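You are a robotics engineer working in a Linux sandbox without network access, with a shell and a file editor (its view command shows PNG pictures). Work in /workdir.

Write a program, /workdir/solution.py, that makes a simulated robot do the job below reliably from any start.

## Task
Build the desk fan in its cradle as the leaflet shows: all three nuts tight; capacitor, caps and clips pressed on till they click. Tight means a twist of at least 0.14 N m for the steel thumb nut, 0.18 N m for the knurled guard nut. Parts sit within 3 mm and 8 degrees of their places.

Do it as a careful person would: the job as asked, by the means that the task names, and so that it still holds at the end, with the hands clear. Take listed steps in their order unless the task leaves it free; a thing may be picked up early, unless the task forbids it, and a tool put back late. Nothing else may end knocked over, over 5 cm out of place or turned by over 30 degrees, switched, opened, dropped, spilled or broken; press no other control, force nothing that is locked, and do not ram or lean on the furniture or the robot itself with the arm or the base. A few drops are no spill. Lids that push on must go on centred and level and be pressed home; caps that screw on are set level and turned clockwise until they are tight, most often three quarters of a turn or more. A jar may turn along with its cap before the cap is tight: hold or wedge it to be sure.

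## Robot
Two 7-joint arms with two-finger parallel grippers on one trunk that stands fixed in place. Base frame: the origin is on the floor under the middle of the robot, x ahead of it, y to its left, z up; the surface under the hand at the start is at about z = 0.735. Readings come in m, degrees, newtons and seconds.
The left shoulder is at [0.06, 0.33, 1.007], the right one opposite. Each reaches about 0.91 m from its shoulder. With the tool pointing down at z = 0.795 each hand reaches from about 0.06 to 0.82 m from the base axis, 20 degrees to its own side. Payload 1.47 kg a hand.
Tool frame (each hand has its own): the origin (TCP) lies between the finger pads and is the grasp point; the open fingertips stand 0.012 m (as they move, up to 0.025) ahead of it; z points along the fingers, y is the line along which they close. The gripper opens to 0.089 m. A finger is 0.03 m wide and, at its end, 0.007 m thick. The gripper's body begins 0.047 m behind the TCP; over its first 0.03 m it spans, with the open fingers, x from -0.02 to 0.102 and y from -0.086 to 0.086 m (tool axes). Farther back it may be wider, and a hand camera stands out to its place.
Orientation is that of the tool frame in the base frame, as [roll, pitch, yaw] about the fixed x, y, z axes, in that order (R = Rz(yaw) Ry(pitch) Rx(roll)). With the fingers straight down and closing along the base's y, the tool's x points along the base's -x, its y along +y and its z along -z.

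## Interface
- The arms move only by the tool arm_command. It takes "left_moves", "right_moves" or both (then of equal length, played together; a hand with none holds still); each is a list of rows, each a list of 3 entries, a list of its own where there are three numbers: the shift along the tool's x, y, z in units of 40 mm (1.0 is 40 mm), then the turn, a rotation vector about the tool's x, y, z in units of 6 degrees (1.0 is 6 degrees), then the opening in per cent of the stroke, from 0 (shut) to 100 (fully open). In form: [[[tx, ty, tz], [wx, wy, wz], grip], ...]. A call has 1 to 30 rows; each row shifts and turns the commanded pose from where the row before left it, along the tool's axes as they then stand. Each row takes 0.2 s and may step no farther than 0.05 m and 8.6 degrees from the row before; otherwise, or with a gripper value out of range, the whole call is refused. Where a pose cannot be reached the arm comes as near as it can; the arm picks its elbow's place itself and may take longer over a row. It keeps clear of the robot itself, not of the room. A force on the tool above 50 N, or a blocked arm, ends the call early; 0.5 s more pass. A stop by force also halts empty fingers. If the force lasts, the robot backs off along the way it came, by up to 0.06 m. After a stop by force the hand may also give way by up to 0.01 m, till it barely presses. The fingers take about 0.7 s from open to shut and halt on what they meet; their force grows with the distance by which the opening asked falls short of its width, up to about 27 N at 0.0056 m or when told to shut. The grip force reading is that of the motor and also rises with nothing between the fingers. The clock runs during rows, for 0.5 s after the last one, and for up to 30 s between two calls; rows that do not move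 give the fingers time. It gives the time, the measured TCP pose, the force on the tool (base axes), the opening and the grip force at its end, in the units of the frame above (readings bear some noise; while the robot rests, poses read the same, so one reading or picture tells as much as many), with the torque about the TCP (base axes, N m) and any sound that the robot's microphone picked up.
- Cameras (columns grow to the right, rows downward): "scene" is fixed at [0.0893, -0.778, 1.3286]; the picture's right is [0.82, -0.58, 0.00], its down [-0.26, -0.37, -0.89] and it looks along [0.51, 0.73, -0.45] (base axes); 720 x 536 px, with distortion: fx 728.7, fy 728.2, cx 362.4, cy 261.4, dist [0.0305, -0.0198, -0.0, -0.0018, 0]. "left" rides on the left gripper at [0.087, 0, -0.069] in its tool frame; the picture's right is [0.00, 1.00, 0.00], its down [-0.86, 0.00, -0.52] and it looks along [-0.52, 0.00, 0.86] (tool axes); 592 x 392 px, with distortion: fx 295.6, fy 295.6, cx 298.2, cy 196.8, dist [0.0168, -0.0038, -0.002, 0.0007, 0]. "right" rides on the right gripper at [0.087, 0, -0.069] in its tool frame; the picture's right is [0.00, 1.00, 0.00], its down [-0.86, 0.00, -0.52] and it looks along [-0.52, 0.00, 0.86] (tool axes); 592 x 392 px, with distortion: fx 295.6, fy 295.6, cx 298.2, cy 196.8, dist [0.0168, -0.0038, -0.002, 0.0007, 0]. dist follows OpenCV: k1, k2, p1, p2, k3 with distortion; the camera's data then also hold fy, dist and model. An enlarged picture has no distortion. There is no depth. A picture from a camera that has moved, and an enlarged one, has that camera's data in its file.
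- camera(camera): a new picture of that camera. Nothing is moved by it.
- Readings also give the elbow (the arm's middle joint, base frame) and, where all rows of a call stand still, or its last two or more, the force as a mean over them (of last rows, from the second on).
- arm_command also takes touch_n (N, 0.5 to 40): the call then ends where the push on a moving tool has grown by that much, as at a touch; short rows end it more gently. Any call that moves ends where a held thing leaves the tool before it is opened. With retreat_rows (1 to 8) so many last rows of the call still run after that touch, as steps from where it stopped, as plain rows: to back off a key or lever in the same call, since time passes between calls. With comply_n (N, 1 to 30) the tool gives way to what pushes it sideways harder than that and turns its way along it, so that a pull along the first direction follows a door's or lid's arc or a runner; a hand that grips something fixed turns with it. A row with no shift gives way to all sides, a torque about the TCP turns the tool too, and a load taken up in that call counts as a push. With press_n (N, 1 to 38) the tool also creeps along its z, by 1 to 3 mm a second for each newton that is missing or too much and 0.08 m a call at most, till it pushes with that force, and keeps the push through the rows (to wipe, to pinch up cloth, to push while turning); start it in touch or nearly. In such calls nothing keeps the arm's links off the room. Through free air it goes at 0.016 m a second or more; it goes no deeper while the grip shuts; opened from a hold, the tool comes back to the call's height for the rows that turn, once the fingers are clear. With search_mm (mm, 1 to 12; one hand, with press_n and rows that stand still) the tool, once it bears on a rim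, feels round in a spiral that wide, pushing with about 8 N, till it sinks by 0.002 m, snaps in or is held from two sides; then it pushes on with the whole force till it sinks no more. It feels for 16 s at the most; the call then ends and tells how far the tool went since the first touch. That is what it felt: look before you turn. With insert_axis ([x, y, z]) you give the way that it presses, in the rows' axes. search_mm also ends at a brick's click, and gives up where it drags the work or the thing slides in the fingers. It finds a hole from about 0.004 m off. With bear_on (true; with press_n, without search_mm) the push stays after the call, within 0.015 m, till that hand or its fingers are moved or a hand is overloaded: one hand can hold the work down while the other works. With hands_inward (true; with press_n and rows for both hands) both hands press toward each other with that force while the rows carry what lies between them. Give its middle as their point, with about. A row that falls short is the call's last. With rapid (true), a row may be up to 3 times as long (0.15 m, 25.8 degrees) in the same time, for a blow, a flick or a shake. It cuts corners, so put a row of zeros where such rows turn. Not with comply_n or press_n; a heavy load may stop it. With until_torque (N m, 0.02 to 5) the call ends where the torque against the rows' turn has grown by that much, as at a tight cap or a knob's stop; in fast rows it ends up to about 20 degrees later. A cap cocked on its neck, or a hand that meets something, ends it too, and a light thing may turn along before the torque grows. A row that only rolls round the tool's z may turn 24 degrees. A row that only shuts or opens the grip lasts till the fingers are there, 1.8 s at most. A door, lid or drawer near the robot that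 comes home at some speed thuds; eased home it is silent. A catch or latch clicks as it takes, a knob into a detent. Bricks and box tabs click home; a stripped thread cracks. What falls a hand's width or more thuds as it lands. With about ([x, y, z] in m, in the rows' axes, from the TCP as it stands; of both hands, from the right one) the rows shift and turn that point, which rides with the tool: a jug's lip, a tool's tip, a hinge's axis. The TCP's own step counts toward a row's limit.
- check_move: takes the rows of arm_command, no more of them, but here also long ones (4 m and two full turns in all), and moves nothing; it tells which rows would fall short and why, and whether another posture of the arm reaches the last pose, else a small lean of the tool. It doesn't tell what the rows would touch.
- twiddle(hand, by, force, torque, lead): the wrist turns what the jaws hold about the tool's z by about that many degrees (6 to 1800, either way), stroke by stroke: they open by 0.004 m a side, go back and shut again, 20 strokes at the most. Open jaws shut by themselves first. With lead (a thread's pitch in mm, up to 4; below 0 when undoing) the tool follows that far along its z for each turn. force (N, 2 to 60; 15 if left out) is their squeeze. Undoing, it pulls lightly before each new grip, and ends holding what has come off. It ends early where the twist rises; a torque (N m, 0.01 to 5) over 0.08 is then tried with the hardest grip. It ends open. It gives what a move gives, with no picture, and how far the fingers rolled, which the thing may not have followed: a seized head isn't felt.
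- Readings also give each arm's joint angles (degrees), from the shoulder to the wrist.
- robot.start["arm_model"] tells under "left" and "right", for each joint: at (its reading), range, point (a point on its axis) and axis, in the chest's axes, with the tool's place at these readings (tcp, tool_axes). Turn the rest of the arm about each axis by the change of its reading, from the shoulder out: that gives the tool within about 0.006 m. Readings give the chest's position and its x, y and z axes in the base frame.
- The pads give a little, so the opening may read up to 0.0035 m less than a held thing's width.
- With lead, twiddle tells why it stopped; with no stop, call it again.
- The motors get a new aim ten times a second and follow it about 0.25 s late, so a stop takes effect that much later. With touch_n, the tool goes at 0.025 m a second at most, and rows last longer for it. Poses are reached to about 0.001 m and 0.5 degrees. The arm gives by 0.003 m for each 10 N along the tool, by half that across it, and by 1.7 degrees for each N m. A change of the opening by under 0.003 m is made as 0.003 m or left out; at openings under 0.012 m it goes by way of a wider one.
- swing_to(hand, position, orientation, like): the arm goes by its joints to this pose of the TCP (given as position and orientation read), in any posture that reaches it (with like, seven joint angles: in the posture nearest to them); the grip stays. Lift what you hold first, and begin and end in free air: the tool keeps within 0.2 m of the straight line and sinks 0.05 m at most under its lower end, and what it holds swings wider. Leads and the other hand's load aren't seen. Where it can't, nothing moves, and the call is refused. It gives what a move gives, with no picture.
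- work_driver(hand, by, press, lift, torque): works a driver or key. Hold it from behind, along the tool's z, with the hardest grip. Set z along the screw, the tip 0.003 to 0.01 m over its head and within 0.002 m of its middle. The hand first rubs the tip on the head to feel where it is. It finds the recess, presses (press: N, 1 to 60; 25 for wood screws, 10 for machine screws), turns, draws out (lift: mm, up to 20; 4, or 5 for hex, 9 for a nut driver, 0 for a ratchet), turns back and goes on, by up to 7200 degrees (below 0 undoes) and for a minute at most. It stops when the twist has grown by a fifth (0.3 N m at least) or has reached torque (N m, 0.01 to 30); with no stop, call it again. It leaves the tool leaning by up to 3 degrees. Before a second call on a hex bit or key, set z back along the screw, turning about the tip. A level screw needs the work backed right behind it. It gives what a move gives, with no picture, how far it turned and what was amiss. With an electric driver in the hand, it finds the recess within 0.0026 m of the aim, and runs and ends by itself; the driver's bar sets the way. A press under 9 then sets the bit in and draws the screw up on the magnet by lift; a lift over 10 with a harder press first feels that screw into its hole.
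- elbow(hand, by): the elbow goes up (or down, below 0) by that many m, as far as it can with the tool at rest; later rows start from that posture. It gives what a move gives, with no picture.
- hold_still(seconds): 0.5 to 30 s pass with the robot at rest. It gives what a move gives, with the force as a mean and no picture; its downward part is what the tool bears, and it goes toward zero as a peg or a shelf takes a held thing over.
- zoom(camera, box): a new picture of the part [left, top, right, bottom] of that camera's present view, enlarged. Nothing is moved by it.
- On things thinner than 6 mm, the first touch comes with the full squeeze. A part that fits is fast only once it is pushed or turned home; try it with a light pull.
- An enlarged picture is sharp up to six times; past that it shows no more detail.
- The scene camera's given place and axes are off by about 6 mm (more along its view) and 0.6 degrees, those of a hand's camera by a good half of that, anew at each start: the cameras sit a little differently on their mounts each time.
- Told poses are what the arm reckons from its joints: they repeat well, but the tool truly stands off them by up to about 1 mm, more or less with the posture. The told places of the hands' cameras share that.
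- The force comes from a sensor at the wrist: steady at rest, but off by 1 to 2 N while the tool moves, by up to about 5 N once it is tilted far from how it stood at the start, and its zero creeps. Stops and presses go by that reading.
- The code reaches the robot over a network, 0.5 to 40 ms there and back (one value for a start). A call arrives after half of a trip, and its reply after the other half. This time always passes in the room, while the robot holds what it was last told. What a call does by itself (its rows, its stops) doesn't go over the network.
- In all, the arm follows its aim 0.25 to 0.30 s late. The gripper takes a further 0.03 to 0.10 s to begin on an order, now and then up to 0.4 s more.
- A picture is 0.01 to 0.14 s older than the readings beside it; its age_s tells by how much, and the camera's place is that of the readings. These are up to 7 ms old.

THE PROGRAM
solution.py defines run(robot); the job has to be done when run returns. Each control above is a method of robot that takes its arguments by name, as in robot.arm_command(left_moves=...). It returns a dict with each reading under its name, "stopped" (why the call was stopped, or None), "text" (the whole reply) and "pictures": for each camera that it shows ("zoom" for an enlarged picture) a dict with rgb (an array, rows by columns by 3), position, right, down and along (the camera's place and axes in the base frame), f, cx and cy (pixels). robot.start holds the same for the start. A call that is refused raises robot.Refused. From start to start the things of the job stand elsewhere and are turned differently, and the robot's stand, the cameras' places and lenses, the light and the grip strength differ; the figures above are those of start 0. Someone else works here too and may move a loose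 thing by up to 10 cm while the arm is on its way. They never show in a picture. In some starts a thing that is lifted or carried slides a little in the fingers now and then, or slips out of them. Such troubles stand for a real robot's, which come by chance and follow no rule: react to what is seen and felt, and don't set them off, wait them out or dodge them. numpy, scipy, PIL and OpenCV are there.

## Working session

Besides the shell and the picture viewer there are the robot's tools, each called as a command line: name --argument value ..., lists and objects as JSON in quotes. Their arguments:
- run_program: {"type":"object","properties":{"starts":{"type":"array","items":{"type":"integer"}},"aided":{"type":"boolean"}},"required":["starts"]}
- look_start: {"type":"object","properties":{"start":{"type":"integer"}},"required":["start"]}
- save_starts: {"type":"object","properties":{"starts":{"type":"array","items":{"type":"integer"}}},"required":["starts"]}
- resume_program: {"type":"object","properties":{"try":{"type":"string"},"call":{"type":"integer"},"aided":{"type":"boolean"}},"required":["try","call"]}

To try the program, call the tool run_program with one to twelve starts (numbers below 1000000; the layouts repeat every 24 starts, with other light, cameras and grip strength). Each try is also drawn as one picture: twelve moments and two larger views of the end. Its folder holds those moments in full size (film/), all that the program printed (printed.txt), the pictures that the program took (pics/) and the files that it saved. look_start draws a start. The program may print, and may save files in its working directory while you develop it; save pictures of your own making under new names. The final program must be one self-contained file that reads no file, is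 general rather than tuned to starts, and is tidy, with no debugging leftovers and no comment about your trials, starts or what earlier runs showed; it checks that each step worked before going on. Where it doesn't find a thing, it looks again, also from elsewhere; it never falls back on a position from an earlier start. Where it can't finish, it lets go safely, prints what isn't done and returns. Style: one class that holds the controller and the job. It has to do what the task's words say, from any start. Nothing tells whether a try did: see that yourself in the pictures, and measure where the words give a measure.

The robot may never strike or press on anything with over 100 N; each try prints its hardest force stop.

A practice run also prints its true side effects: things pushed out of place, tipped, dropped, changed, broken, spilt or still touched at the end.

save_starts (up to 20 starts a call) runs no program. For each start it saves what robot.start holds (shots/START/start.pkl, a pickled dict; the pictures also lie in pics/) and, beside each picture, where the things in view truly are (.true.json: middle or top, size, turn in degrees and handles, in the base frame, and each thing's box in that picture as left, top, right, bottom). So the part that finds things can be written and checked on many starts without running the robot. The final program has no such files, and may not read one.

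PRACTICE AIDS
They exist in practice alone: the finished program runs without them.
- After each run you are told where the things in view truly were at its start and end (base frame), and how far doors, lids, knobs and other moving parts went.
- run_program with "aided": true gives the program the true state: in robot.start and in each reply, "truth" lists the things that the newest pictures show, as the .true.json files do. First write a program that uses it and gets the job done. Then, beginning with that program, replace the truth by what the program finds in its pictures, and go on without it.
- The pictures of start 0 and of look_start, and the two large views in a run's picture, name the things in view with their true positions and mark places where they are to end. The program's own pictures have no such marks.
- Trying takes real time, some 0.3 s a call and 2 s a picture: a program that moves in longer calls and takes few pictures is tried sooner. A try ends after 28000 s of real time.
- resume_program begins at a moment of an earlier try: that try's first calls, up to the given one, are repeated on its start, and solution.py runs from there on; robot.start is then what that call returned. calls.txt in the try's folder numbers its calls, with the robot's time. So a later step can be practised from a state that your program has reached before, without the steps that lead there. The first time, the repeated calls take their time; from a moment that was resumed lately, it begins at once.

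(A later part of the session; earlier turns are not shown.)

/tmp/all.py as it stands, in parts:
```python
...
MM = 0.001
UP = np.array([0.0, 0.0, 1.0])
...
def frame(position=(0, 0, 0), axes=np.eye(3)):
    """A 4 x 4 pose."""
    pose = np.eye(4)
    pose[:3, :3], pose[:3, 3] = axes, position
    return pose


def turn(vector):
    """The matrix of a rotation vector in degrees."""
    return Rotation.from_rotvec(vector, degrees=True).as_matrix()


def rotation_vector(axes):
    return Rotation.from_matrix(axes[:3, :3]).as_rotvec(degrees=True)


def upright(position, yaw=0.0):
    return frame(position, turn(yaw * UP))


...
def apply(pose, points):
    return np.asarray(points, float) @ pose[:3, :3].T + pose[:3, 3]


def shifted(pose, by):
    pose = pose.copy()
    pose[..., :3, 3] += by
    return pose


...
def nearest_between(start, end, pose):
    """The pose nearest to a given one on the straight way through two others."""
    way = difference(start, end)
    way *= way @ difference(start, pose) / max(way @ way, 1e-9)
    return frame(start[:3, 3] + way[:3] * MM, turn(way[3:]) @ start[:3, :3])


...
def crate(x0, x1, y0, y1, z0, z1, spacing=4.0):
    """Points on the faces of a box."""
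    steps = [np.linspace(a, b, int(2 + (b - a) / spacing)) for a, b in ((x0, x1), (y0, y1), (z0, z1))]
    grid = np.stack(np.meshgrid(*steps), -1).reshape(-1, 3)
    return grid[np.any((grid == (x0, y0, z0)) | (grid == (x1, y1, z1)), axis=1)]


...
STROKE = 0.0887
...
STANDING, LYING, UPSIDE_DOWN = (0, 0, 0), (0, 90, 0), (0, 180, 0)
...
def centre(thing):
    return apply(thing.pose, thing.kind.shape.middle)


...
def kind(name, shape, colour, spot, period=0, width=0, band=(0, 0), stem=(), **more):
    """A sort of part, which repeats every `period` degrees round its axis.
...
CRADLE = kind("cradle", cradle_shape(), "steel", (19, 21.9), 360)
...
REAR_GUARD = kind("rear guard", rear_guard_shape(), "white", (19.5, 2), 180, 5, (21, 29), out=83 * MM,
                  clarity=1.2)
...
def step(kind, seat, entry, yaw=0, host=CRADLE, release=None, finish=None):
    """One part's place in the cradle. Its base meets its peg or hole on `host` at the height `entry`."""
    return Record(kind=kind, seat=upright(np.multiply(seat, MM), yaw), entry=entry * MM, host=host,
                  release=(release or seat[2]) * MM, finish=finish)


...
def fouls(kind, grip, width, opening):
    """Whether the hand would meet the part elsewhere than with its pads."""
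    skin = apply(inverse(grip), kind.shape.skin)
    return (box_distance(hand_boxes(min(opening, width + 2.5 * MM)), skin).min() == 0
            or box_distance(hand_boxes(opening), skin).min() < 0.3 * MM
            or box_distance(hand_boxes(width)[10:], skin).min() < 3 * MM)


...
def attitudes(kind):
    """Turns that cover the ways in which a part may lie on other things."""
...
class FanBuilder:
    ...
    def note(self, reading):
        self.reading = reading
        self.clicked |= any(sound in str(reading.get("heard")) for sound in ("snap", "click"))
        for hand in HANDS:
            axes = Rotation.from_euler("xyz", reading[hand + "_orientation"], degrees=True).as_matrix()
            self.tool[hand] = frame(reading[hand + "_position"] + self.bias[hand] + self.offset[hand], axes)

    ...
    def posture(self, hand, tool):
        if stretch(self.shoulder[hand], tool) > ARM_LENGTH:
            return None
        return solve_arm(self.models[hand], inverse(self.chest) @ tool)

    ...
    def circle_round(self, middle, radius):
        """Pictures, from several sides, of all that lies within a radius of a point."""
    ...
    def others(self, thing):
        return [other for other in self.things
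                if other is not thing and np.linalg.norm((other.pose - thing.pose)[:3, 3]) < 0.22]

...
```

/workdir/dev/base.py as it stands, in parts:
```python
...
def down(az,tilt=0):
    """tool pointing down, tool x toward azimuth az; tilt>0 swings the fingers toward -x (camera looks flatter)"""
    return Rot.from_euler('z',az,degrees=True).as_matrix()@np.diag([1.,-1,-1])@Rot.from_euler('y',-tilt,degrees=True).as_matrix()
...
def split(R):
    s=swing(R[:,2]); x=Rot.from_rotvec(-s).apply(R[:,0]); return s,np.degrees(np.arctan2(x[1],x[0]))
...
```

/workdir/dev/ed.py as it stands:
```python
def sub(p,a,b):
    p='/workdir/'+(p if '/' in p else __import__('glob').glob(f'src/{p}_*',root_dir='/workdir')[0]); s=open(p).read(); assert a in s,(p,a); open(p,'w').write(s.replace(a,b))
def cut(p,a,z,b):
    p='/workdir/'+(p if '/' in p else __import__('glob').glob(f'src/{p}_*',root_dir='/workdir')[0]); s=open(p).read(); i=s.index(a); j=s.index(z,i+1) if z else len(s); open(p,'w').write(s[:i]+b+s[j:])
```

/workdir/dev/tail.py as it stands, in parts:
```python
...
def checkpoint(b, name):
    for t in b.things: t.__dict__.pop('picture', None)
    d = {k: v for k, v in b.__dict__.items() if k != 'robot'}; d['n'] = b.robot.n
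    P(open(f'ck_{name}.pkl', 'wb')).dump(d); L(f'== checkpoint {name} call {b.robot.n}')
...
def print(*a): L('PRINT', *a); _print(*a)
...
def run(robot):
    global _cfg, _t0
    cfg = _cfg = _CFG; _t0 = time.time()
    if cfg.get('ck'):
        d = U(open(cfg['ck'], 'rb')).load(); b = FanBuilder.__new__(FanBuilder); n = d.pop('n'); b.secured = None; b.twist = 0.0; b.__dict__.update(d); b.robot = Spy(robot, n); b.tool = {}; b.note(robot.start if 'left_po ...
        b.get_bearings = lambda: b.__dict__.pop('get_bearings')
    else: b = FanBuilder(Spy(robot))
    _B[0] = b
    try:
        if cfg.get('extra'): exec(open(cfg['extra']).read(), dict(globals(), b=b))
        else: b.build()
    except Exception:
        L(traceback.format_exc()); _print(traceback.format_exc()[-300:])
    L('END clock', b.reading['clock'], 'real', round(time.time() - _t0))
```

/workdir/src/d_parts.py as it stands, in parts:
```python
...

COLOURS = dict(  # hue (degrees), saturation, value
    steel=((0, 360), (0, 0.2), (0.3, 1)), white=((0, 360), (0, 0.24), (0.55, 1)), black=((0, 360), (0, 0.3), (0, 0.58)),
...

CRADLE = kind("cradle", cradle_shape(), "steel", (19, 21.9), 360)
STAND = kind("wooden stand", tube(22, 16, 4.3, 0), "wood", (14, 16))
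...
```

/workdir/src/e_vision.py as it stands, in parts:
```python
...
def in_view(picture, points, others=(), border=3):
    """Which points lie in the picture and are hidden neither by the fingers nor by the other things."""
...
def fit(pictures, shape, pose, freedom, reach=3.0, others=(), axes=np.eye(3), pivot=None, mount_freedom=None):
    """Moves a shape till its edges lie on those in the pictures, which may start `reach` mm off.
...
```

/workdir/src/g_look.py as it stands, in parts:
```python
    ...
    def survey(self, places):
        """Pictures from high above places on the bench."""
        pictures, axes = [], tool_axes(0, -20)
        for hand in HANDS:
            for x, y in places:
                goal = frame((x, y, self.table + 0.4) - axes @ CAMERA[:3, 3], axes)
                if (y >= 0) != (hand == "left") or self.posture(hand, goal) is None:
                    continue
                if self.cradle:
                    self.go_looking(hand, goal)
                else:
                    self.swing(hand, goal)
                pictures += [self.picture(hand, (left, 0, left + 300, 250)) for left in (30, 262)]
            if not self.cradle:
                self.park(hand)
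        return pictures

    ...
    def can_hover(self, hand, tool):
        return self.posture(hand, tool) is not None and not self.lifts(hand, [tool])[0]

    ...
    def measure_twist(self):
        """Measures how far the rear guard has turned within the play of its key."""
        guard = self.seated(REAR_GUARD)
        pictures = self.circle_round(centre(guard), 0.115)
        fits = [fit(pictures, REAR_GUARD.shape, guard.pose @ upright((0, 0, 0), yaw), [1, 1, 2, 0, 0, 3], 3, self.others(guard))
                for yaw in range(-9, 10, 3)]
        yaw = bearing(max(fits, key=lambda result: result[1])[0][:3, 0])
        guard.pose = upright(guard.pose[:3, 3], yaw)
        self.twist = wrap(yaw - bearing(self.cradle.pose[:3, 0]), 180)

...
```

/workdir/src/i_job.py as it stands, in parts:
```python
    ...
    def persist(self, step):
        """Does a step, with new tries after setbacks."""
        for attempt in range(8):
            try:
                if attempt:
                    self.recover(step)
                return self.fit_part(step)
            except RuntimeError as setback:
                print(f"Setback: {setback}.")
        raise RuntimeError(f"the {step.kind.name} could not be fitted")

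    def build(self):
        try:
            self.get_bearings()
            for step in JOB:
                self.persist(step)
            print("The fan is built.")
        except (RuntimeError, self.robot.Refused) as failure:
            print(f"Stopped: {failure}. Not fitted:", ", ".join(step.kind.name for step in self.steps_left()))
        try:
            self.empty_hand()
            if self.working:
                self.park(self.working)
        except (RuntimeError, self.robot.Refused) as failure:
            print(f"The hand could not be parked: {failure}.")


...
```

View /workdir/runs/026_start42/film.png

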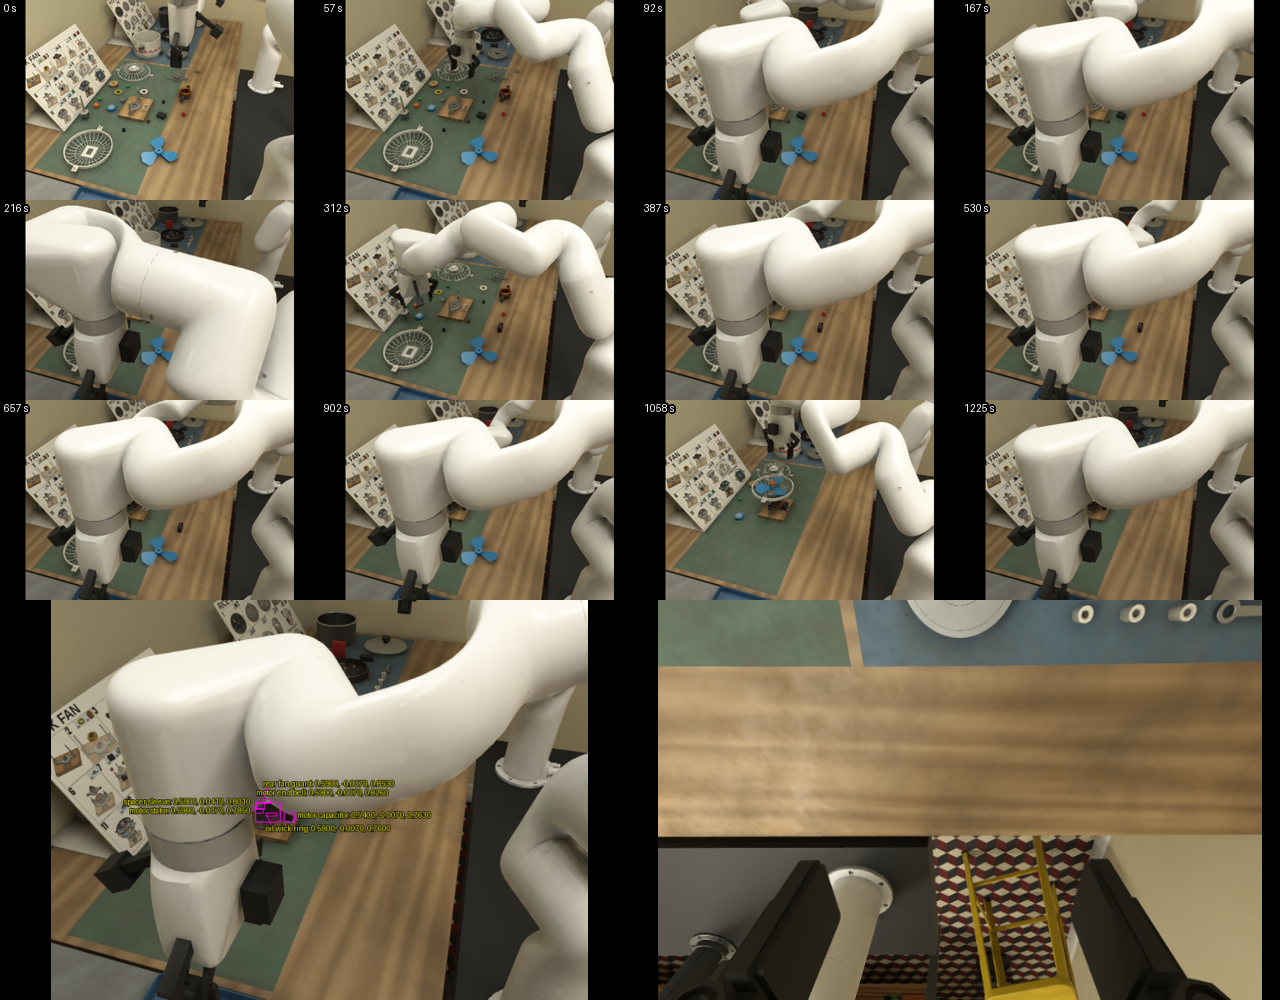

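```bash
cd /workdir; cat src/a_head.py src/b_shape.py src/c_hand.py
```

```text
"""Builds the desk fan in its cradle with two arms and their hand cameras.

Every part is found by colour, measured by fitting the edges of a small solid model to
enlarged pictures, measured again in the fingers, and set on its seat by feel.
Shapes are written in mm; everything else is in m, degrees and N.
"""
from functools import cache
from itertools import islice, product
from types import SimpleNamespace as Record

import cv2
import numpy as np
from scipy.ndimage import maximum_filter1d
from scipy.spatial import cKDTree
from scipy.spatial.transform import Rotation

MM = 0.001
UP = np.array([0.0, 0.0, 1.0])


# ---------------------------------------------------------------- frames

def frame(position=(0, 0, 0), axes=np.eye(3)):
    """A 4 x 4 pose."""
    pose = np.eye(4)
    pose[:3, :3], pose[:3, 3] = axes, position
    return pose


def turn(vector):
    """The matrix of a rotation vector in degrees."""
    return Rotation.from_rotvec(vector, degrees=True).as_matrix()


def rotation_vector(axes):
    return Rotation.from_matrix(axes[:3, :3]).as_rotvec(degrees=True)


def upright(position, yaw=0.0):
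    return frame(position, turn(yaw * UP))


def inverse(pose):
    return frame(-pose[:3, 3] @ pose[:3, :3], pose[:3, :3].T)


def apply(pose, points):
    return np.asarray(points, float) @ pose[:3, :3].T + pose[:3, 3]


def shifted(pose, by):
    pose = pose.copy()
    pose[..., :3, 3] += by
    return pose


def turned(pose, vector, about):
    """The pose after a turn about a point, both given in the outer frame."""
    spin = turn(vector)
    return frame(about - spin @ about, spin) @ pose


def difference(start, end):
    """The shift (mm) and the turn (degrees) from one pose to another."""
    return np.r_[(end - start)[:3, 3] / MM, rotation_vector(end @ inverse(start))]


def nearest_between(start, end, pose):
    """The pose nearest to a given one on the straight way through two others."""
    way = difference(start, end)
    way *= way @ difference(start, pose) / max(way @ way, 1e-9)
    return frame(start[:3, 3] + way[:3] * MM, turn(way[3:]) @ start[:3, :3])


def wrap(angle, period=360.0):
    return (angle + period / 2) % period - period / 2


def bearing(vector):
    return np.degrees(np.arctan2(vector[..., 1], vector[..., 0]))


def heading(angle):
    return turn(angle * UP)[:, 0]


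def lean(axis, towards=UP):
    """The shortest rotation vector that takes `towards` to `axis`."""
    normal = np.cross(towards, axis)
    size = np.linalg.norm(normal)
    if size < 1e-9:
        return np.zeros(3) if axis @ towards > 0 else np.array([180.0, 0, 0])
    return normal / size * np.degrees(np.arctan2(size, axis @ towards))


def slant(pose):
    """The angle between a pose's z axis and the vertical."""
    return np.degrees(np.arccos(np.clip(pose[2, 2], -1, 1)))


# ---------------------------------------------------------------- solid models

def circle(radius, z, spacing=3.0, at=(0, 0), least=8):
    angle = np.linspace(0, 2 * np.pi, int(least + 2 * np.pi * radius / spacing), endpoint=False)
    return np.c_[at[0] + radius * np.cos(angle), at[1] + radius * np.sin(angle), np.full(len(angle), z)]


def shell(outline, at=(0, 0)):
    """Points on the surface that a (radius, height) outline sweeps."""
    return np.vstack([circle(*place, at=at) for a, b in zip(outline, outline[1:])
                      for place in np.linspace(a, b, int(2 + np.linalg.norm(np.subtract(a, b)) / 4))])


def lathe(outline, bore=0.0, bevel=0.0, at=(0, 0)):
    """A turned piece from its (radius, height) outline, with a bore bevelled at both ends."""
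    low, high = outline[0][1], outline[-1][1]
    rims = list(outline)
    if bore:
        rims += [(bore, high - bevel), (bore, low + bevel)]
        rims += [(bore + bevel, high), (bore + bevel, low)] if bevel else []
    points = np.vstack([circle(*rim, at=at, least=24) for rim in rims])
    tangents = np.cross(UP, points - [*at, 0])
    walls, tubes = [], []
    for (r0, z0), (r1, z1) in zip(outline, outline[1:]):
        if z1 > z0:
            tubes.append((*at, bore, min(r0, r1), z0, z1))
        if z1 - z0 > 2.9 and r0 == r1:
            walls += [(*at, r0, z) for z in np.linspace(z0, z1, int(5.3 + (z1 - z0) / 2.5))[1:-1]]
    return dict(points=points, tangents=tangents / np.linalg.norm(tangents, axis=1, keepdims=True),
                walls=walls, tubes=tubes, skin=shell([(bore, low), *outline, (bore, high)], at))


def hoop(radius, z, at=(0, 0)):
    """A round edge that hides nothing."""
    points = circle(radius, z, at=at, least=24)
    return dict(points=points, tangents=np.cross(UP, points - [*at, 0]) / radius)


def lines(ends):
    """Straight edges that hide nothing."""
    points, tangents = [], []
    for start, end in ends:
        step = np.subtract(end, start)
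        count = int(2.1 + np.linalg.norm(step) / 2.5)
        points.append(start + np.outer((np.arange(count) + 0.5) / count, step))
        tangents.append(np.tile(step / np.linalg.norm(step), (count, 1)))
    return dict(points=np.vstack(points), tangents=np.vstack(tangents))


def rectangle(x0, x1, y0, y1, z):
    corners = [(x0, y0, z), (x1, y0, z), (x1, y1, z), (x0, y1, z)]
    return [(corners[k], corners[k - 1]) for k in range(4)]


def crate(x0, x1, y0, y1, z0, z1, spacing=4.0):
    """Points on the faces of a box."""
    steps = [np.linspace(a, b, int(2 + (b - a) / spacing)) for a, b in ((x0, x1), (y0, y1), (z0, z1))]
    grid = np.stack(np.meshgrid(*steps), -1).reshape(-1, 3)
    return grid[np.any((grid == (x0, y0, z0)) | (grid == (x1, y1, z1)), axis=1)]


def block(x0, x1, y0, y1, z0, z1):
    low, high = (rectangle(x0, x1, y0, y1, z) for z in (z0, z1))
    return dict(lines(low + high + [(a[0], b[0]) for a, b in zip(low, high)]),
                boxes=[(x0, y0, z0, x1, y1, z1)], skin=crate(x0, x1, y0, y1, z0, z1))


def both_ways(x0, x1, *rest):
    return block(x0, x1, *rest), block(-x1, -x0, *rest)


def solid(*pieces):
    """Joins pieces into one shape in m, without the edges that lie buried in another piece."""
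    shape = Record()
    for key, width in (("points", 3), ("tangents", 3), ("walls", 4), ("tubes", 6), ("boxes", 6), ("skin", 3)):
        rows = np.vstack([np.reshape(piece.get(key, []), (-1, width)) for piece in pieces])
        setattr(shape, key, rows if key == "tangents" else rows * MM)
    keep = []
    for piece in (piece for piece in pieces if "points" in piece):
        height = piece["points"][:, 2]
        points = piece["points"] + np.outer(np.sign((height.min() + height.max()) / 2 - height), 0.05 * UP)
        buried = np.zeros(len(points), bool)
        for other in (other for other in pieces if other is not piece):
            for x, y, bore, radius, z0, z1 in other.get("tubes", []):
                out = np.hypot(points[:, 0] - x, points[:, 1] - y)
                buried |= (out > bore + 0.1) & (out < radius - 0.1) & (points[:, 2] > z0) & (points[:, 2] < z1)
            for box in other.get("boxes", []):
                buried |= np.all((points > box[:3]) & (points < box[3:]), axis=1)
        keep.append(~buried)
    keep = np.concatenate(keep)
    shape.points, shape.tangents = shape.points[keep], shape.tangents[keep]
    shape.middle = np.array([0, 0, shape.skin[:, 2].max() / 2])
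    shape.radius = np.linalg.norm(shape.skin - shape.middle, axis=1).max()
    return shape


def hidden(shape, points, eye, shrink=0.15 * MM):
    """Which points the shape hides from the eye, all in the shape's own frame."""
    ray = eye - points
    ray[np.abs(ray) < 1e-9] = 1e-9
    covered = np.zeros(len(points), bool)
    if len(shape.tubes):
        x, y, bore, radius, z0, z1 = shape.tubes.T
        cuts = [(z - points[:, 2:]) / ray[:, 2:] for z in (z0 + shrink, z1 - shrink)]
        enter, leave = np.maximum(np.minimum(*cuts), 0), np.minimum(np.maximum(*cuts), 1)
        px, py, rx, ry = points[:, :1] - x, points[:, 1:2] - y, ray[:, :1], ray[:, 1:2]
        nearest = np.clip(-(px * rx + py * ry) / (rx ** 2 + ry ** 2), enter, leave)
        near, first, last = ((px + t * rx) ** 2 + (py + t * ry) ** 2 for t in (nearest, enter, leave))
        covered |= np.any((leave > enter) & (near < (radius - shrink) ** 2)
                          & (np.maximum(first, last) > (bore + shrink * (bore > 0)) ** 2), axis=1)
    enter, leave = 0.0, 1.0
    for axis in range(3):
        cuts = [(side - points[:, axis, None]) / ray[:, axis, None]
                for side in (shape.boxes[:, axis] + shrink, shape.boxes[:, axis + 3] - shrink)]
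        enter, leave = np.maximum(enter, np.minimum(*cuts)), np.minimum(leave, np.maximum(*cuts))
    return covered | np.any(enter < leave, axis=1)


def inside(shape, points):
    """Which points lie well inside a shape."""
    return hidden(shape, points, points + 1e-6, shrink=MM)


def edges(shape, eye, thin=1):
    """The edge points that the eye sees and their directions, with the flanks of round pieces."""
    points, tangents = [shape.points], [shape.tangents]
    x, y, radius, z = shape.walls.T
    towards = np.arctan2(eye[1] - y, eye[0] - x)
    spread = np.arccos(np.minimum(radius / np.maximum(np.hypot(eye[0] - x, eye[1] - y), 1e-9), 1))
    for angle in (towards + spread, towards - spread):
        points.append(np.c_[x + radius * np.cos(angle), y + radius * np.sin(angle), z])
        tangents.append(np.tile(UP, (len(z), 1)))
    points, tangents = np.vstack(points)[::thin], np.vstack(tangents)[::thin]
    seen = ~hidden(shape, points, eye)
    return points[seen], tangents[seen]


# ---------------------------------------------------------------- arm and hand

STROKE = 0.0887
WRIST_BACK, WRIST_SIDE, ARM_LENGTH = 0.247, 0.076, 0.642
PAD = 15 * MM
CAMERA = frame((0.08665, 0, -0.0696), turn([0, -31.15, 0]) @ turn(90 * UP))


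def tip_reach(width):
    """How far the fingertips stand ahead of the TCP at an opening."""
    return np.interp(width / MM, [0, 11, 22, 31, 40, 51, 62, 75, 89],
                     [24.6, 25.1, 25.1, 24.8, 24.1, 22.8, 20.7, 17.2, 12.3]) * MM


@cache
def hand_boxes(width):
    """The hand as boxes (low corner, high corner) in the tool frame; the two pads come first."""
    half, tip = width / MM / 2, tip_reach(width) / MM
    finger = [(15, half, half + 7, tip - 40, tip), (9, half + 7, half + 13, tip - 45, tip - 8),
              (15, half, half + 19, -47, tip - 37), (8, half, half + 34, -60, tip - 47),
              (8, half, half + 51, -85, tip - 59)]
    boxes = [(-x, min(s * y0, s * y1), z0, x, max(s * y0, s * y1), z1)
             for x, y0, y1, z0, z1 in finger for s in (-1, 1)]
    boxes += [(-27, -53, -90, 27, 53, -45), (-40, -53, -300, 40, 53, -90), (-57, -16, -121, -27, 16, -81),
              (74, -16, -101, 104, 16, -65), (90, -16, -101, 113, 16, -76), (27, -7, -130, 90, 7, -85)]
    return np.array(boxes) * MM


def finger_shape(width):
    """The fingers as a shape that hides things from the hand's camera."""
    return Record(tubes=[], boxes=hand_boxes(width)[:10] + np.array([-1, -0.4, -1, 1, 0.4, 0.6]) * MM)


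def box_distance(boxes, points):
    """How far the nearest of the points is from each box; zero where one lies inside it."""
    square = sum((line - np.clip(line, boxes[:, axis, None], boxes[:, axis + 3, None])) ** 2
                 for axis, line in enumerate(np.ascontiguousarray(points.T)))
    return np.sqrt(square.min(1, initial=1))


@cache
def hand_skin(width):
    """Points on the hand's surface, in the tool frame."""
    return MM * np.vstack([crate(*box[[0, 3, 1, 4, 2, 5]], 15) for box in hand_boxes(width) / MM])


def tool_axes(azimuth, tilt=0.0):
    """Fingers down with the camera towards the azimuth; a tilt above zero lowers the camera."""
    return turn(azimuth * UP) @ np.diag([1.0, -1.0, -1.0]) @ turn([0, -tilt, 0])


def facing(point, azimuth, tilt, distance):
    """The tool pose from which the hand's camera looks at a point."""
    axes = tool_axes(azimuth, tilt)
    return frame(point - axes @ apply(CAMERA, distance * UP), axes)


def attitude(tool):
    """A tool's lean from straight down and its azimuth with that lean taken out."""
    swing = lean(tool[:3, 2], -UP)
    return swing, bearing(turn(-swing) @ tool[:3, 0])


def wrist_line(shoulder, tool):
    return tool[..., :3, 3] - WRIST_BACK * tool[..., :3, 2] - shoulder


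def stretch(shoulder, tool):
    """How long upper arm and forearm have to be together for a tool pose."""
    line = wrist_line(shoulder, tool)
    along = np.sum(line * tool[..., :3, 2], axis=-1)
    return np.hypot(along, np.sqrt(np.sum(line ** 2, axis=-1) - along ** 2) - WRIST_SIDE)


def wrist_turn(shoulder, tool):
    """About how far the last joint stands from the middle of its range."""
    return wrap(attitude(tool)[1] - bearing(wrist_line(shoulder, tool)))


def chain(model, angles):
    """Tool pose, joint points and joint axes in the chest frame."""
    pose, points, axes = np.eye(4), [], []
    for point, axis, angle in zip(np.array(model["point"]), np.array(model["axis"]), angles - model["at"]):
        points.append(apply(pose, point))
        axes.append(pose[:3, :3] @ axis)
        spin = cv2.Rodrigues(np.radians(angle) * axis / np.linalg.norm(axis))[0]
        pose = pose @ frame(point - spin @ point, spin)
    return pose @ frame(model["tcp"], np.transpose(model["tool_axes"])), np.array(points), np.array(axes)


def solve_arm(model, goal):
    """Joint angles with the elbow up for a tool pose in the chest frame, or None."""
    shoulder, sense = np.array(model["point"][0]), np.sign(model["axis"][0][2])
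    angles = np.array([sense * bearing(wrist_line(shoulder, goal)), 20, 0, 105, 0, 55,
                       -sense * wrist_turn(shoulder, goal)])
    free = [0, 1, 3, 4, 5, 6]
    for _ in range(50):
        pose, points, axes = chain(model, angles)
        error = np.r_[goal[:3, 3] - pose[:3, 3], 0.3 * np.radians(rotation_vector(goal @ inverse(pose)))]
        if np.linalg.norm(error) < 0.5 * MM:
            low, high = np.transpose(model["range"])
            return angles if np.all((angles > low + 8) & (angles < high - 8)) else None
        jacobian = np.c_[np.cross(axes, pose[:3, 3] - points), 0.3 * axes].T[:, free]
        step = np.degrees(jacobian.T @ np.linalg.solve(jacobian @ jacobian.T + 1e-4 * np.eye(6), error))
        angles[free] += step * min(1, 15 / np.abs(step).max())
    return None
```

```bash
cd /workdir; cat src/f_control.py; cat src/*.py | awk 'length>120' | wc -l; python3 -m pyflakes /tmp/all.py; which flake8 pylint black ruff
```

```text
HANDS = ("left", "right")
TABLE = 0.735
HOVER, CLEARANCE, SEATED = 0.055, 0.014, 0.0033
SIDE = dict(left=1, right=-1)
VIEWS = ([(0.36, 0.24), (0.56, 0.3), (0.74, 0.27), (0.52, 0), (0.36, -0.24), (0.56, -0.3), (0.74, -0.27), (0.72, -0.02)],
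         [(0.3, 0), (0.45, 0.36), (0.68, 0.38), (0.66, 0.12), (0.45, -0.1), (0.45, -0.38), (0.68, -0.38), (0.73, -0.14)])


class FanBuilder:
    """The controller of both arms, what it knows of the bench, and the job."""

    def __init__(self, robot):
        self.robot = robot
        self.models = robot.start["arm_model"]
        self.chest = frame(robot.start["chest position"], np.transpose(robot.start["chest axes"]))
        self.shoulder = {hand: apply(self.chest, self.models[hand]["point"][0]) for hand in HANDS}
        self.lens = {hand: robot.start["pictures"][hand] for hand in HANDS}
        self.mount = {hand: np.eye(4) for hand in HANDS}
        self.offset = {hand: np.zeros(3) for hand in HANDS}
        self.bias = {hand: (camera_pose(self.lens[hand]) @ inverse(CAMERA))[:3, 3] - robot.start[hand + "_position"]
                     for hand in HANDS}
        self.reading, self.tool, self.clicked = None, {}, False
        self.note(robot.start)
        self.aim = dict(self.tool)
        self.opening = dict.fromkeys(HANDS, STROKE)
        self.table, self.cradle, self.twist, self.things = TABLE, None, 0.0, []
        self.load = dict.fromkeys(HANDS)
        self.working, self.errand, self.secured = None, None, None

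    # ------------------------------------------------------------ moving

    def note(self, reading):
        self.reading = reading
        self.clicked |= any(sound in str(reading.get("heard")) for sound in ("snap", "click"))
        for hand in HANDS:
            axes = Rotation.from_euler("xyz", reading[hand + "_orientation"], degrees=True).as_matrix()
            self.tool[hand] = frame(reading[hand + "_position"] + self.bias[hand] + self.offset[hand], axes)

    def width(self, hand):
        return self.reading[hand + "_width"]

    def elbow_droop(self, hand):
        return abs(self.reading[hand + "_joint angles"][2])

    def posture(self, hand, tool):
        if stretch(self.shoulder[hand], tool) > ARM_LENGTH:
            return None
        return solve_arm(self.models[hand], inverse(self.chest) @ tool)

    def play(self, hand, rows, **options):
        """Moves through rows, each a tool pose or an opening; returns why it stopped early, or None."""
        while rows:
            start, steps = self.aim[hand], []
            for row in rows[:30]:
                before = self.aim[hand]
                (self.aim if np.ndim(row) else self.opening)[hand] = row
                step = inverse(before) @ self.aim[hand]
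                steps.append([(step[:3, 3] / 0.04).tolist(), (rotation_vector(step) / 6).tolist(),
                              float(np.clip(100 * self.opening[hand] / STROKE, 0, 100))])
            self.note(self.robot.arm_command(**{hand + "_moves": steps}, **options))
            rows, end, here, stopped = rows[30:], self.aim[hand], self.tool[hand], self.reading["stopped"]
            if "search_mm" in options:
                self.aim[hand] = frame(here[:3, 3], end[:3, :3])
            elif "press_n" in options:
                self.aim[hand] = shifted(end, (here - end)[2, 3] * UP)
            elif stopped:
                self.aim[hand] = nearest_between(start, end, here)
            if np.linalg.norm(difference(self.aim[hand], here)) > 7:
                self.aim[hand] = here
            self.mind_load(hand)
            if stopped:
                return stopped
        return None

    def mind_load(self, hand):
        load = self.load[hand]
        if load:
            load.pose = self.tool[hand] @ load.held
            if self.width(hand) < load.width / 2 or "left the tool" in str(self.reading["stopped"]):
                self.load[hand] = None
                raise RuntimeError(f"the {load.kind.name} has slipped out of the fingers")

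    def line(self, hand, start, goal, step=0.04, angle=7.0):
        """Poses along a straight line on which the last joint stays within its range."""
        shoulder = self.shoulder[hand]
        (swing0, azimuth0), (swing1, _) = attitude(start), attitude(goal)
        spin = (wrist_turn(shoulder, goal) - wrist_turn(shoulder, start)
                + wrap(bearing(wrist_line(shoulder, goal)) - bearing(wrist_line(shoulder, start))))
        if abs(wrap(spin)) < 12:
            spin = wrap(spin)
        way = goal[:3, 3] - start[:3, 3]
        count = int(max(np.linalg.norm(way) / step, (abs(spin) + np.linalg.norm(swing1 - swing0)) / angle)) + 1
        return [frame(start[:3, 3] + t * way, turn(swing0 + t * (swing1 - swing0)) @ tool_axes(azimuth0 + t * spin))
                for t in np.arange(1, count + 1) / count]

    def move(self, hand, goal, step=0.04, rest=0, **options):
        return self.play(hand, self.line(hand, self.aim[hand], goal, step) + [goal] * rest, **options)

    def swing(self, hand, goal):
        """Goes by the joints into the elbow-up posture for a pose; tells whether it could."""
        angles = self.posture(hand, goal)
        if angles is None:
            return False
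        try:
            self.note(self.robot.swing_to(
                hand=hand, position=(goal[:3, 3] - self.bias[hand] - self.offset[hand]).tolist(), like=angles.tolist(),
                orientation=Rotation.from_matrix(goal[:3, :3]).as_euler("xyz", degrees=True).tolist()))
        except self.robot.Refused:
            return False
        arrived = self.off(hand, goal) < 5 * MM and not self.reading["stopped"]
        self.aim[hand] = goal if arrived else self.tool[hand]
        return arrived

    def cloud(self, scene):
        return np.vstack([np.zeros((1, 3))] + [apply(thing.pose, thing.kind.shape.skin) for thing in scene])

    def obstacles(self, scene, but):
        return np.vstack([self.cloud(without(scene, but)), apply(self.cradle.pose, KEEP_OUT)])

    def lifts(self, hand, poses):
        """How much each pose has to be raised to keep the hand and its load well above everything."""
        load = self.load[hand]
        body = hand_skin(round(self.opening[hand] if load is None else load.width, 3))
        if load:
            body = np.vstack([body, apply(load.held, load.kind.shape.skin[::3])])

        def cells(points):
            return tuple(np.clip((points[:, :2] + (0, 0.75)) // 0.005, 0, 299).astype(int).T)

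        cloud, heights = self.obstacles(self.things, load), np.full((300, 300), self.table, np.float32)
        np.maximum.at(heights, cells(cloud), cloud[:, 2])
        heights = cv2.dilate(heights, np.ones((7, 7))) + 0.02
        return np.array([max(0, (heights[cells(points)] - points[:, 2]).max())
                         for points in (apply(pose, body) for pose in poses)])

    def travel(self, hand, goal):
        """Goes up, across and down to a pose, clear of all that is known."""
        start = self.aim[hand]
        poses = [start] + self.line(hand, start, goal, step=0.02)
        heights = np.array([pose[2, 3] for pose in poses]) + self.lifts(hand, poses)
        heights = maximum_filter1d(heights, 3)
        heights = np.minimum(np.maximum.accumulate(heights), np.maximum.accumulate(heights[::-1])[::-1])
        path = [start]
        for pose in [shifted(pose, (height - pose[2, 3]) * UP) for pose, height in zip(poses, heights)] + [goal]:
            path += self.line(hand, path[-1], self.within_reach(hand, pose, ARM_LENGTH + 2 * MM), step=0.03, angle=8)
        stopped = self.play(hand, path[1:] + self.line(hand, path[-1], goal))
        if not stopped and (self.off(hand, goal) > 4 * MM or self.elbow_droop(hand) > 72):
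            self.raise_elbow(hand)
            stopped = self.move(hand, goal, step=0.02)
        if stopped or self.off(hand, goal) > 6 * MM:
            raise RuntimeError(f"the {hand} hand did not get where it was sent")

    def off(self, hand, goal):
        return np.linalg.norm((self.tool[hand] - goal)[:3, 3])

    def rise(self, hand, by, step=0.015):
        return self.move(hand, shifted(self.aim[hand], by * UP), step=step, rest=1)

    def raise_elbow(self, hand):
        """Gives an arm its elbow-up posture back, well above everything."""
        high = shifted(self.aim[hand], (self.lifts(hand, [self.aim[hand]])[0] + 0.04) * UP)
        high = self.within_reach(hand, high, ARM_LENGTH - 0.01)
        if self.posture(hand, high) is not None:
            self.move(hand, high)
            self.swing(hand, high)
            self.mind_load(hand)

    def within_reach(self, hand, tool, length):
        """The pose, drawn towards the shoulder till the arm is no longer than `length`."""
        inward = -heading(bearing(wrist_line(self.shoulder[hand], tool)))
        return shifted(tool, max(stretch(self.shoulder[hand], tool) - length, 0) * inward)

    def take_turn(self, hand):
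        """Parks the other hand, and makes this one ready."""
        if self.working not in (None, hand):
            self.park(self.working)
        self.working = hand
        if self.elbow_droop(hand) > 15:
            self.raise_elbow(hand)

    def park(self, hand):
        home = frame([0.40, 0.52 * SIDE[hand], 1.06], tool_axes(0))
        if self.cradle:
            self.opening[hand] = STROKE
            self.travel(hand, home)
        self.swing(hand, home)
        self.working = None
20
python3.13: No module named pyflakes
which: no flake8 in (/usr/local/sbin:/usr/local/bin:/usr/sbin:/usr/bin:/sbin:/bin)
which: no pylint in (/usr/local/sbin:/usr/local/bin:/usr/sbin:/usr/bin:/sbin:/bin)
which: no black in (/usr/local/sbin:/usr/local/bin:/usr/sbin:/usr/bin:/sbin:/bin)
which: no ruff in (/usr/local/sbin:/usr/local/bin:/usr/sbin:/usr/bin:/sbin:/bin)
```

```bash
cd /workdir; cp -r src /tmp/src_026; cat > dev/lint.py <<'E'
import ast,glob,re,collections
src=''.join(open(f).read() for f in sorted(glob.glob('/workdir/src/*.py'))); t=ast.parse(src)
words=collections.Counter(re.findall(r'\w+',src))
for n in ast.walk(t):
    if isinstance(n,ast.FunctionDef):
        if words[n.name]<2: print('unused def',n.name)
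        used={x.id for x in ast.walk(n) if isinstance(x,ast.Name) and isinstance(x.ctx,ast.Load)}
        for a in n.args.args:
            if a.arg not in used and a.arg!='self': print('unused arg',n.name,a.arg)
        for x in ast.walk(n):
            if isinstance(x,ast.Name) and isinstance(x.ctx,ast.Store) and x.id not in used and x.id!='_': print('unused var',n.name,x.id)
    if isinstance(n,ast.alias) and words[n.asname or n.name]<2: print('unused import',n.name)
for n in t.body:
    if isinstance(n,ast.Assign):
        for x in ast.walk(n):
            if isinstance(x,ast.Name) and isinstance(x.ctx,ast.Store) and words[x.id]<2: print('unused const',x.id)
for f in sorted(glob.glob('/workdir/src/*.py')):
    for i,l in enumerate(open(f),1):
        if len(l.rstrip('\n'))>120: print(f[13:15],i,l.rstrip())
print(len(src.split('\n')),'lines')
E
python3 dev/lint.py; cat dev/ed.py
```

```text
unused def run
unused def __init__
d_ 109     red=((340, 372), (0.4, 1), (0.25, 1)), orange=((12, 34), (0.28, 1), (0.3, 1)), bronze=((20, 54), (0.31, 1), (0.15, 1)),
d_ 125 CAPACITOR = kind("capacitor", solid(block(-17, 17, -8, 8, 0, 26)), "black", crate(-12, 12, -4, 4, 5, 21, 9), 180, 34, (10, 26),
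d_ 230         return found + [(frame(0.028 * UP, turn(rest)), across, (-0.01, 0.01), tilts, -3) for rest in (STANDING, UPSIDE_DOWN)]
d_ 252                 cost = usual + abs(tilt) / 12 + abs(offset) / 6 + 12 / contact + 6 * (contact < kind.bite) + (floor != low)
f_ 5 VIEWS = ([(0.36, 0.24), (0.56, 0.3), (0.74, 0.27), (0.52, 0), (0.36, -0.24), (0.56, -0.3), (0.74, -0.27), (0.72, -0.02)],
f_ 6          [(0.3, 0), (0.45, 0.36), (0.68, 0.38), (0.66, 0.12), (0.45, -0.1), (0.45, -0.38), (0.68, -0.38), (0.73, -0.14)])
g_ 96         points = np.vstack([ground[beside | (height < reach)] + height * UP for height in np.arange(5 * MM, 0.19, pace)])
g_ 117             trials.append(([frame(place - axes @ spot, axes) for axes in attitudes(kind)], grid, [4, 4, 4, 20, 20, 20], 0))
g_ 143         return any(np.linalg.norm(centre(other) - centre(thing)) < 0.6 * min(other.kind.shape.radius, thing.kind.shape.radius)
g_ 183             pose, support = fit(pictures, CRADLE.shape, pose, [9, 9, 3, 0, 0, 2], reach, mount_freedom=[4] * 3 + [0.4] * 3)
g_ 225         fits = [fit(pictures, REAR_GUARD.shape, guard.pose @ upright((0, 0, 0), yaw), [1, 1, 2, 0, 0, 3], 3, self.others(guard))
g_ 234         views = [picture for picture in pictures if in_view(picture, apply(thing.pose, shape.points), others).mean() > 0.8]
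h_ 17         middles, halves = apply(tool, boxes[:, :3] + boxes[:, 3:]) / 2 + tool[:3, 3] / 2, (boxes[:, 3:] - boxes[:, :3]) / 2
h_ 55                     return np.inf if cost == np.inf or not side and fouls(kind, way.grips[index], way.width, opening) else cost
h_ 59                     for cost, a, b in sorted((costs[a, b], a, b) for a, b in np.argwhere(matching & (costs < best.cost))):
h_ 62                         if cost < best.cost and all(self.posture(hand, tool) is not None for tool in (tools[0][a], tools[1][b])):
i_ 63         pose, support = fit([picture], thing.kind.shape, thing.pose, [0.6, 1, 0.6, 0.7, 1.5, 1], 2, axes=axes, pivot=pivot)
i_ 128             heights = np.linspace(step.entry + 4 * MM, step.release - 3 * MM, int((step.entry - step.release) / 0.004) + 4)
i_ 149         self.play(hand, [self.aim[hand]] * rows, press_n=force, insert_axis=(-self.aim[hand][2, :3]).tolist(), **options)
i_ 172             return [middle @ upright((0, 0, 0), angle) for angle in np.linspace(start, end, int(abs(end - start) / pace) + 2)]
1780 lines
def sub(p,a,b):
    p='/workdir/'+(p if '/' in p else __import__('glob').glob(f'src/{p}_*',root_dir='/workdir')[0]); s=open(p).read(); assert a in s,(p,a); open(p,'w').write(s.replace(a,b))
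def cut(p,a,z,b):
    p='/workdir/'+(p if '/' in p else __import__('glob').glob(f'src/{p}_*',root_dir='/workdir')[0]); s=open(p).read(); i=s.index(a); j=s.index(z,i+1) if z else len(s); open(p,'w').write(s[:i]+b+s[j:])
```

```bash
cd /workdir; cat > /tmp/e1.py <<'E'
exec(open('/workdir/dev/ed.py').read())
cut('d','COLOURS = dict(','CRADLE = kind','''COLOURS = dict(  # ranges of hue (degrees), saturation and value
    steel=((0, 360), (0, 0.2), (0.3, 1)),
    white=((0, 360), (0, 0.24), (0.55, 1)),
    black=((0, 360), (0, 0.3), (0, 0.58)),
    grey=((0, 360), (0, 0.25), (0.15, 1)),
    red=((340, 372), (0.4, 1), (0.25, 1)),
    orange=((12, 34), (0.28, 1), (0.3, 1)),
    bronze=((20, 54), (0.31, 1), (0.15, 1)),
    wood=((22, 48), (0.2, 0.65), (0.4, 1)),
    yellow=((43, 66), (0.45, 1), (0.35, 1)),
    green=((95, 150), (0.3, 1), (0.2, 1)),
    blue=((185, 220), (0.22, 1), (0.4, 1)))

''')
sub('d','''crate(-12, 12, -4, 4, 5, 21, 9), 180, 34, (10, 26),
                 yaws=''','''crate(-12, 12, -4, 4, 5, 21, 9),
                 180, 34, (10, 26), yaws=''')
sub('d','''        return found + [(frame(0.028 * UP, turn(rest)), across, (-0.01, 0.01), tilts, -3) for rest in (STANDING, UPSIDE_DOWN)]''',
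'''        return found + [(frame(0.028 * UP, turn(rest)), across, (-0.01, 0.01), tilts, -3)
                        for rest in (STANDING, UPSIDE_DOWN)]''')
sub('d','''                cost = usual + abs(tilt) / 12 + abs(offset) / 6 + 12 / contact + 6 * (contact < kind.bite) + (floor != low)
''','''                cost = usual + abs(tilt) / 12 + abs(offset) / 6 + (floor != low)
                cost += 12 / contact + 6 * (contact < kind.bite)
''')
cut('f','VIEWS = (','class Fan','''VIEWS = (  # two rounds of places from above which the whole bench is seen
    [(0.36, 0.24), (0.56, 0.3), (0.74, 0.27), (0.52, 0), (0.36, -0.24), (0.56, -0.3), (0.74, -0.27), (0.72, -0.02)],
    [(0.3, 0), (0.45, 0.36), (0.68, 0.38), (0.66, 0.12), (0.45, -0.1), (0.45, -0.38), (0.68, -0.38), (0.73, -0.14)])


''')
sub('g','''        points = np.vstack([ground[beside | (height < reach)] + height * UP for height in np.arange(5 * MM, 0.19, pace)])''',
'''        points = np.vstack([ground[beside | (z < reach)] + z * UP for z in np.arange(5 * MM, 0.19, pace)])''')
sub('g','''            trials.append(([frame(place - axes @ spot, axes) for axes in attitudes(kind)], grid, [4, 4, 4, 20, 20, 20], 0))''',
'''            leans = [frame(place - axes @ spot, axes) for axes in attitudes(kind)]
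            trials.append((leans, grid, [4, 4, 4, 20, 20, 20], 0))''')
sub('g','''        return any(np.linalg.norm(centre(other) - centre(thing)) < 0.6 * min(other.kind.shape.radius, thing.kind.shape.radius)
''','''        radius = thing.kind.shape.radius
        return any(np.linalg.norm(centre(other) - centre(thing)) < 0.6 * min(other.kind.shape.radius, radius)
''')
sub('g','''            pose, support = fit(pictures, CRADLE.shape, pose, [9, 9, 3, 0, 0, 2], reach, mount_freedom=[4] * 3 + [0.4] * 3)''',
'''            pose, support = fit(pictures, CRADLE.shape, pose, [9, 9, 3, 0, 0, 2], reach,
                                mount_freedom=[4, 4, 4, 0.4, 0.4, 0.4])''')
sub('g','''        pictures = self.circle_round(centre(guard), 0.115)
        fits = [fit(pictures, REAR_GUARD.shape, guard.pose @ upright((0, 0, 0), yaw), [1, 1, 2, 0, 0, 3], 3, self.others(guard))
''','''        pictures, others = self.circle_round(centre(guard), 0.115), self.others(guard)
        fits = [fit(pictures, REAR_GUARD.shape, guard.pose @ spun(yaw), [1, 1, 2, 0, 0, 3], 3, others)
''')
sub('g','''        views = [picture for picture in pictures if in_view(picture, apply(thing.pose, shape.points), others).mean() > 0.8]''',
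'''        points = apply(thing.pose, shape.points)
        views = [picture for picture in pictures if in_view(picture, points, others).mean() > 0.8]''')
sub('h','''        middles, halves = apply(tool, boxes[:, :3] + boxes[:, 3:]) / 2 + tool[:3, 3] / 2, (boxes[:, 3:] - boxes[:, :3]) / 2
''','''        middles, halves = apply(tool, (boxes[:, :3] + boxes[:, 3:]) / 2), (boxes[:, 3:] - boxes[:, :3]) / 2
''')
sub('h','''                    return np.inf if cost == np.inf or not side and fouls(kind, way.grips[index], way.width, opening) else cost
''','''                    fouled = cost < np.inf and side == 0 and fouls(kind, way.grips[index], way.width, opening)
                    return np.inf if fouled else cost
''')
sub('h','''                    for cost, a, b in sorted((costs[a, b], a, b) for a, b in np.argwhere(matching & (costs < best.cost))):
''','''                    pairs = np.argwhere(matching & (costs < best.cost))
                    for cost, a, b in sorted((costs[a, b], a, b) for a, b in pairs):
''')
sub('h','''                        if cost < best.cost and all(self.posture(hand, tool) is not None for tool in (tools[0][a], tools[1][b])):
''','''                        if cost < best.cost and self.reaches(hand, tools[0][a]) and self.reaches(hand, tools[1][b]):
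''')
sub('f','''    def play(self, hand, rows''','''    def reaches(self, hand, tool):
        return self.posture(hand, tool) is not None

    def play(self, hand, rows''')
sub('f','if self.posture(hand, high) is not None:','if self.reaches(hand, high):')
sub('g','or self.posture(hand, goal) is None:','or not self.reaches(hand, goal):')
sub('g','return self.posture(hand, tool) is not None and not','return self.reaches(hand, tool) and not')
sub('i','''        pose, support = fit([picture], thing.kind.shape, thing.pose, [0.6, 1, 0.6, 0.7, 1.5, 1], 2, axes=axes, pivot=pivot)''',
'''        pose, support = fit([picture], thing.kind.shape, thing.pose, [0.6, 1, 0.6, 0.7, 1.5, 1], 2,
                            axes=axes, pivot=pivot)''')
sub('i','''            heights = np.linspace(step.entry + 4 * MM, step.release - 3 * MM, int((step.entry - step.release) / 0.004) + 4)
''','''            count = int((step.entry - step.release) / 0.004) + 4
            heights = np.linspace(step.entry + 4 * MM, step.release - 3 * MM, count)
''')
sub('i','''        self.play(hand, [self.aim[hand]] * rows, press_n=force, insert_axis=(-self.aim[hand][2, :3]).tolist(), **options)''',
'''        down = -self.aim[hand][2, :3]
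        self.play(hand, [self.aim[hand]] * rows, press_n=force, insert_axis=down.tolist(), **options)''')
sub('i','''[middle @ upright((0, 0, 0), angle) for angle in np.linspace''','''[middle @ spun(angle) for angle in np.linspace''')
sub('a','''def inverse(pose):''','''def spun(yaw):
    return upright((0, 0, 0), yaw)


def inverse(pose):''')
import re,glob
for f in glob.glob('/workdir/src/[d-i]*.py'):
    s=open(f).read(); s=s.replace('upright((0, 0, 0), ','spun('); open(f,'w').write(s)
E
python3 /tmp/e1.py; python3 dev/lint.py; grep -n "spun(" src/*.py | cut -c1-150
```

```text
unused def run
unused def __init__
1805 lines
src/a_head.py:43:def spun(yaw):
src/d_parts.py:239:        found.append((spun(90), 16 * MM, kind.band, tilts, 2))
src/d_parts.py:250:    ways, spins = [], np.array([spun(yaw) for yaw in kind.yaws])
src/g_look.py:113:            rests = [spun(yaw) @ resting(kind, self.table + BOARD[5] * over_board, rest)
src/g_look.py:122:            seeds = [self.seat(step) @ spun(yaw) @ end
src/g_look.py:228:        fits = [fit(pictures, REAR_GUARD.shape, guard.pose @ spun(yaw), [1, 1, 2, 0, 0, 3], 3, others)
src/h_plan.py:72:        return self.cradle.pose @ spun(self.twist * (step.host is REAR_GUARD)) @ step.seat
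src/i_job.py:175:            return [middle @ spun(angle) for angle in np.linspace(start, end, int(abs(end - start) / pace) + 2)]
```

```bash
cd /workdir; cat > /tmp/e2.py <<'E'
exec(open('/workdir/dev/ed.py').read())
sub('f','''            self.note(self.robot.arm_command(**{hand + "_moves": steps}, **options))
            rows, end, here, stopped = rows[30:], self.aim[hand], self.tool[hand], self.reading["stopped"]
            if "search_mm" in options:
                self.aim[hand] = frame(here[:3, 3], end[:3, :3])
            elif "press_n" in options:
                self.aim[hand] = shifted(end, (here - end)[2, 3] * UP)
            elif stopped:
                self.aim[hand] = nearest_between(start, end, here)
''','''            self.note(self.robot.arm_command(**{hand + "_moves": steps}, **options))
            rows, here, stopped = rows[30:], self.tool[hand], self.reading["stopped"]
            self.opening[hand] = opening
            if "search_mm" in options:
                self.aim[hand] = frame(here[:3, 3], end[:3, :3])
            elif "press_n" in options:
                self.aim[hand] = shifted(end, (here - end)[2, 3] * UP)
            else:
                self.aim[hand] = nearest_between(start, end, here) if stopped else end
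''')
sub('f','''            start, steps = self.aim[hand], []
            for row in rows[:30]:
                before = self.aim[hand]
                (self.aim if np.ndim(row) else self.opening)[hand] = row
                step = inverse(before) @ self.aim[hand]
                steps.append([(step[:3, 3] / 0.04).tolist(), (rotation_vector(step) / 6).tolist(),
                              float(np.clip(100 * self.opening[hand] / STROKE, 0, 100))])
''','''            start, end, opening, steps = self.aim[hand], self.aim[hand], self.opening[hand], []
            for row in rows[:30]:
                before = end
                end, opening = (row, opening) if np.ndim(row) else (end, row)
                step = inverse(before) @ end
                steps.append([(step[:3, 3] / 0.04).tolist(), (rotation_vector(step) / 6).tolist(),
                              float(np.clip(100 * opening / STROKE, 0, 100))])
''')
sub('f','''        self.robot = robot
''','''        self.robot = robot
        self.setbacks = (RuntimeError, ValueError, robot.Refused)
''')
sub('i','except RuntimeError as setback:','except self.setbacks as setback:')
sub('i','except (RuntimeError, self.robot.Refused) as failure:','except self.setbacks as failure:')
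sub('dev/tail.py',"if k != 'robot'}","if k not in ('robot', 'setbacks')}")
sub('dev/tail.py',"b.secured = None;","b.setbacks = (RuntimeError, ValueError, robot.Refused); b.secured = None;")
E
python3 /tmp/e2.py; cat > dev/ex <<'E'
#!/bin/bash
# dev/ex run... : setbacks with their context only
for r in "$@"; do echo "== $r"; /workdir/dev/ev $r | grep -E -B1 "^!|RETRIEVE|Trace|Error|PRINT" | grep -v '^--' | cut -c1-${W:-130}; done
E
chmod +x dev/ex; dev/mk
```

```text
(no output)
```

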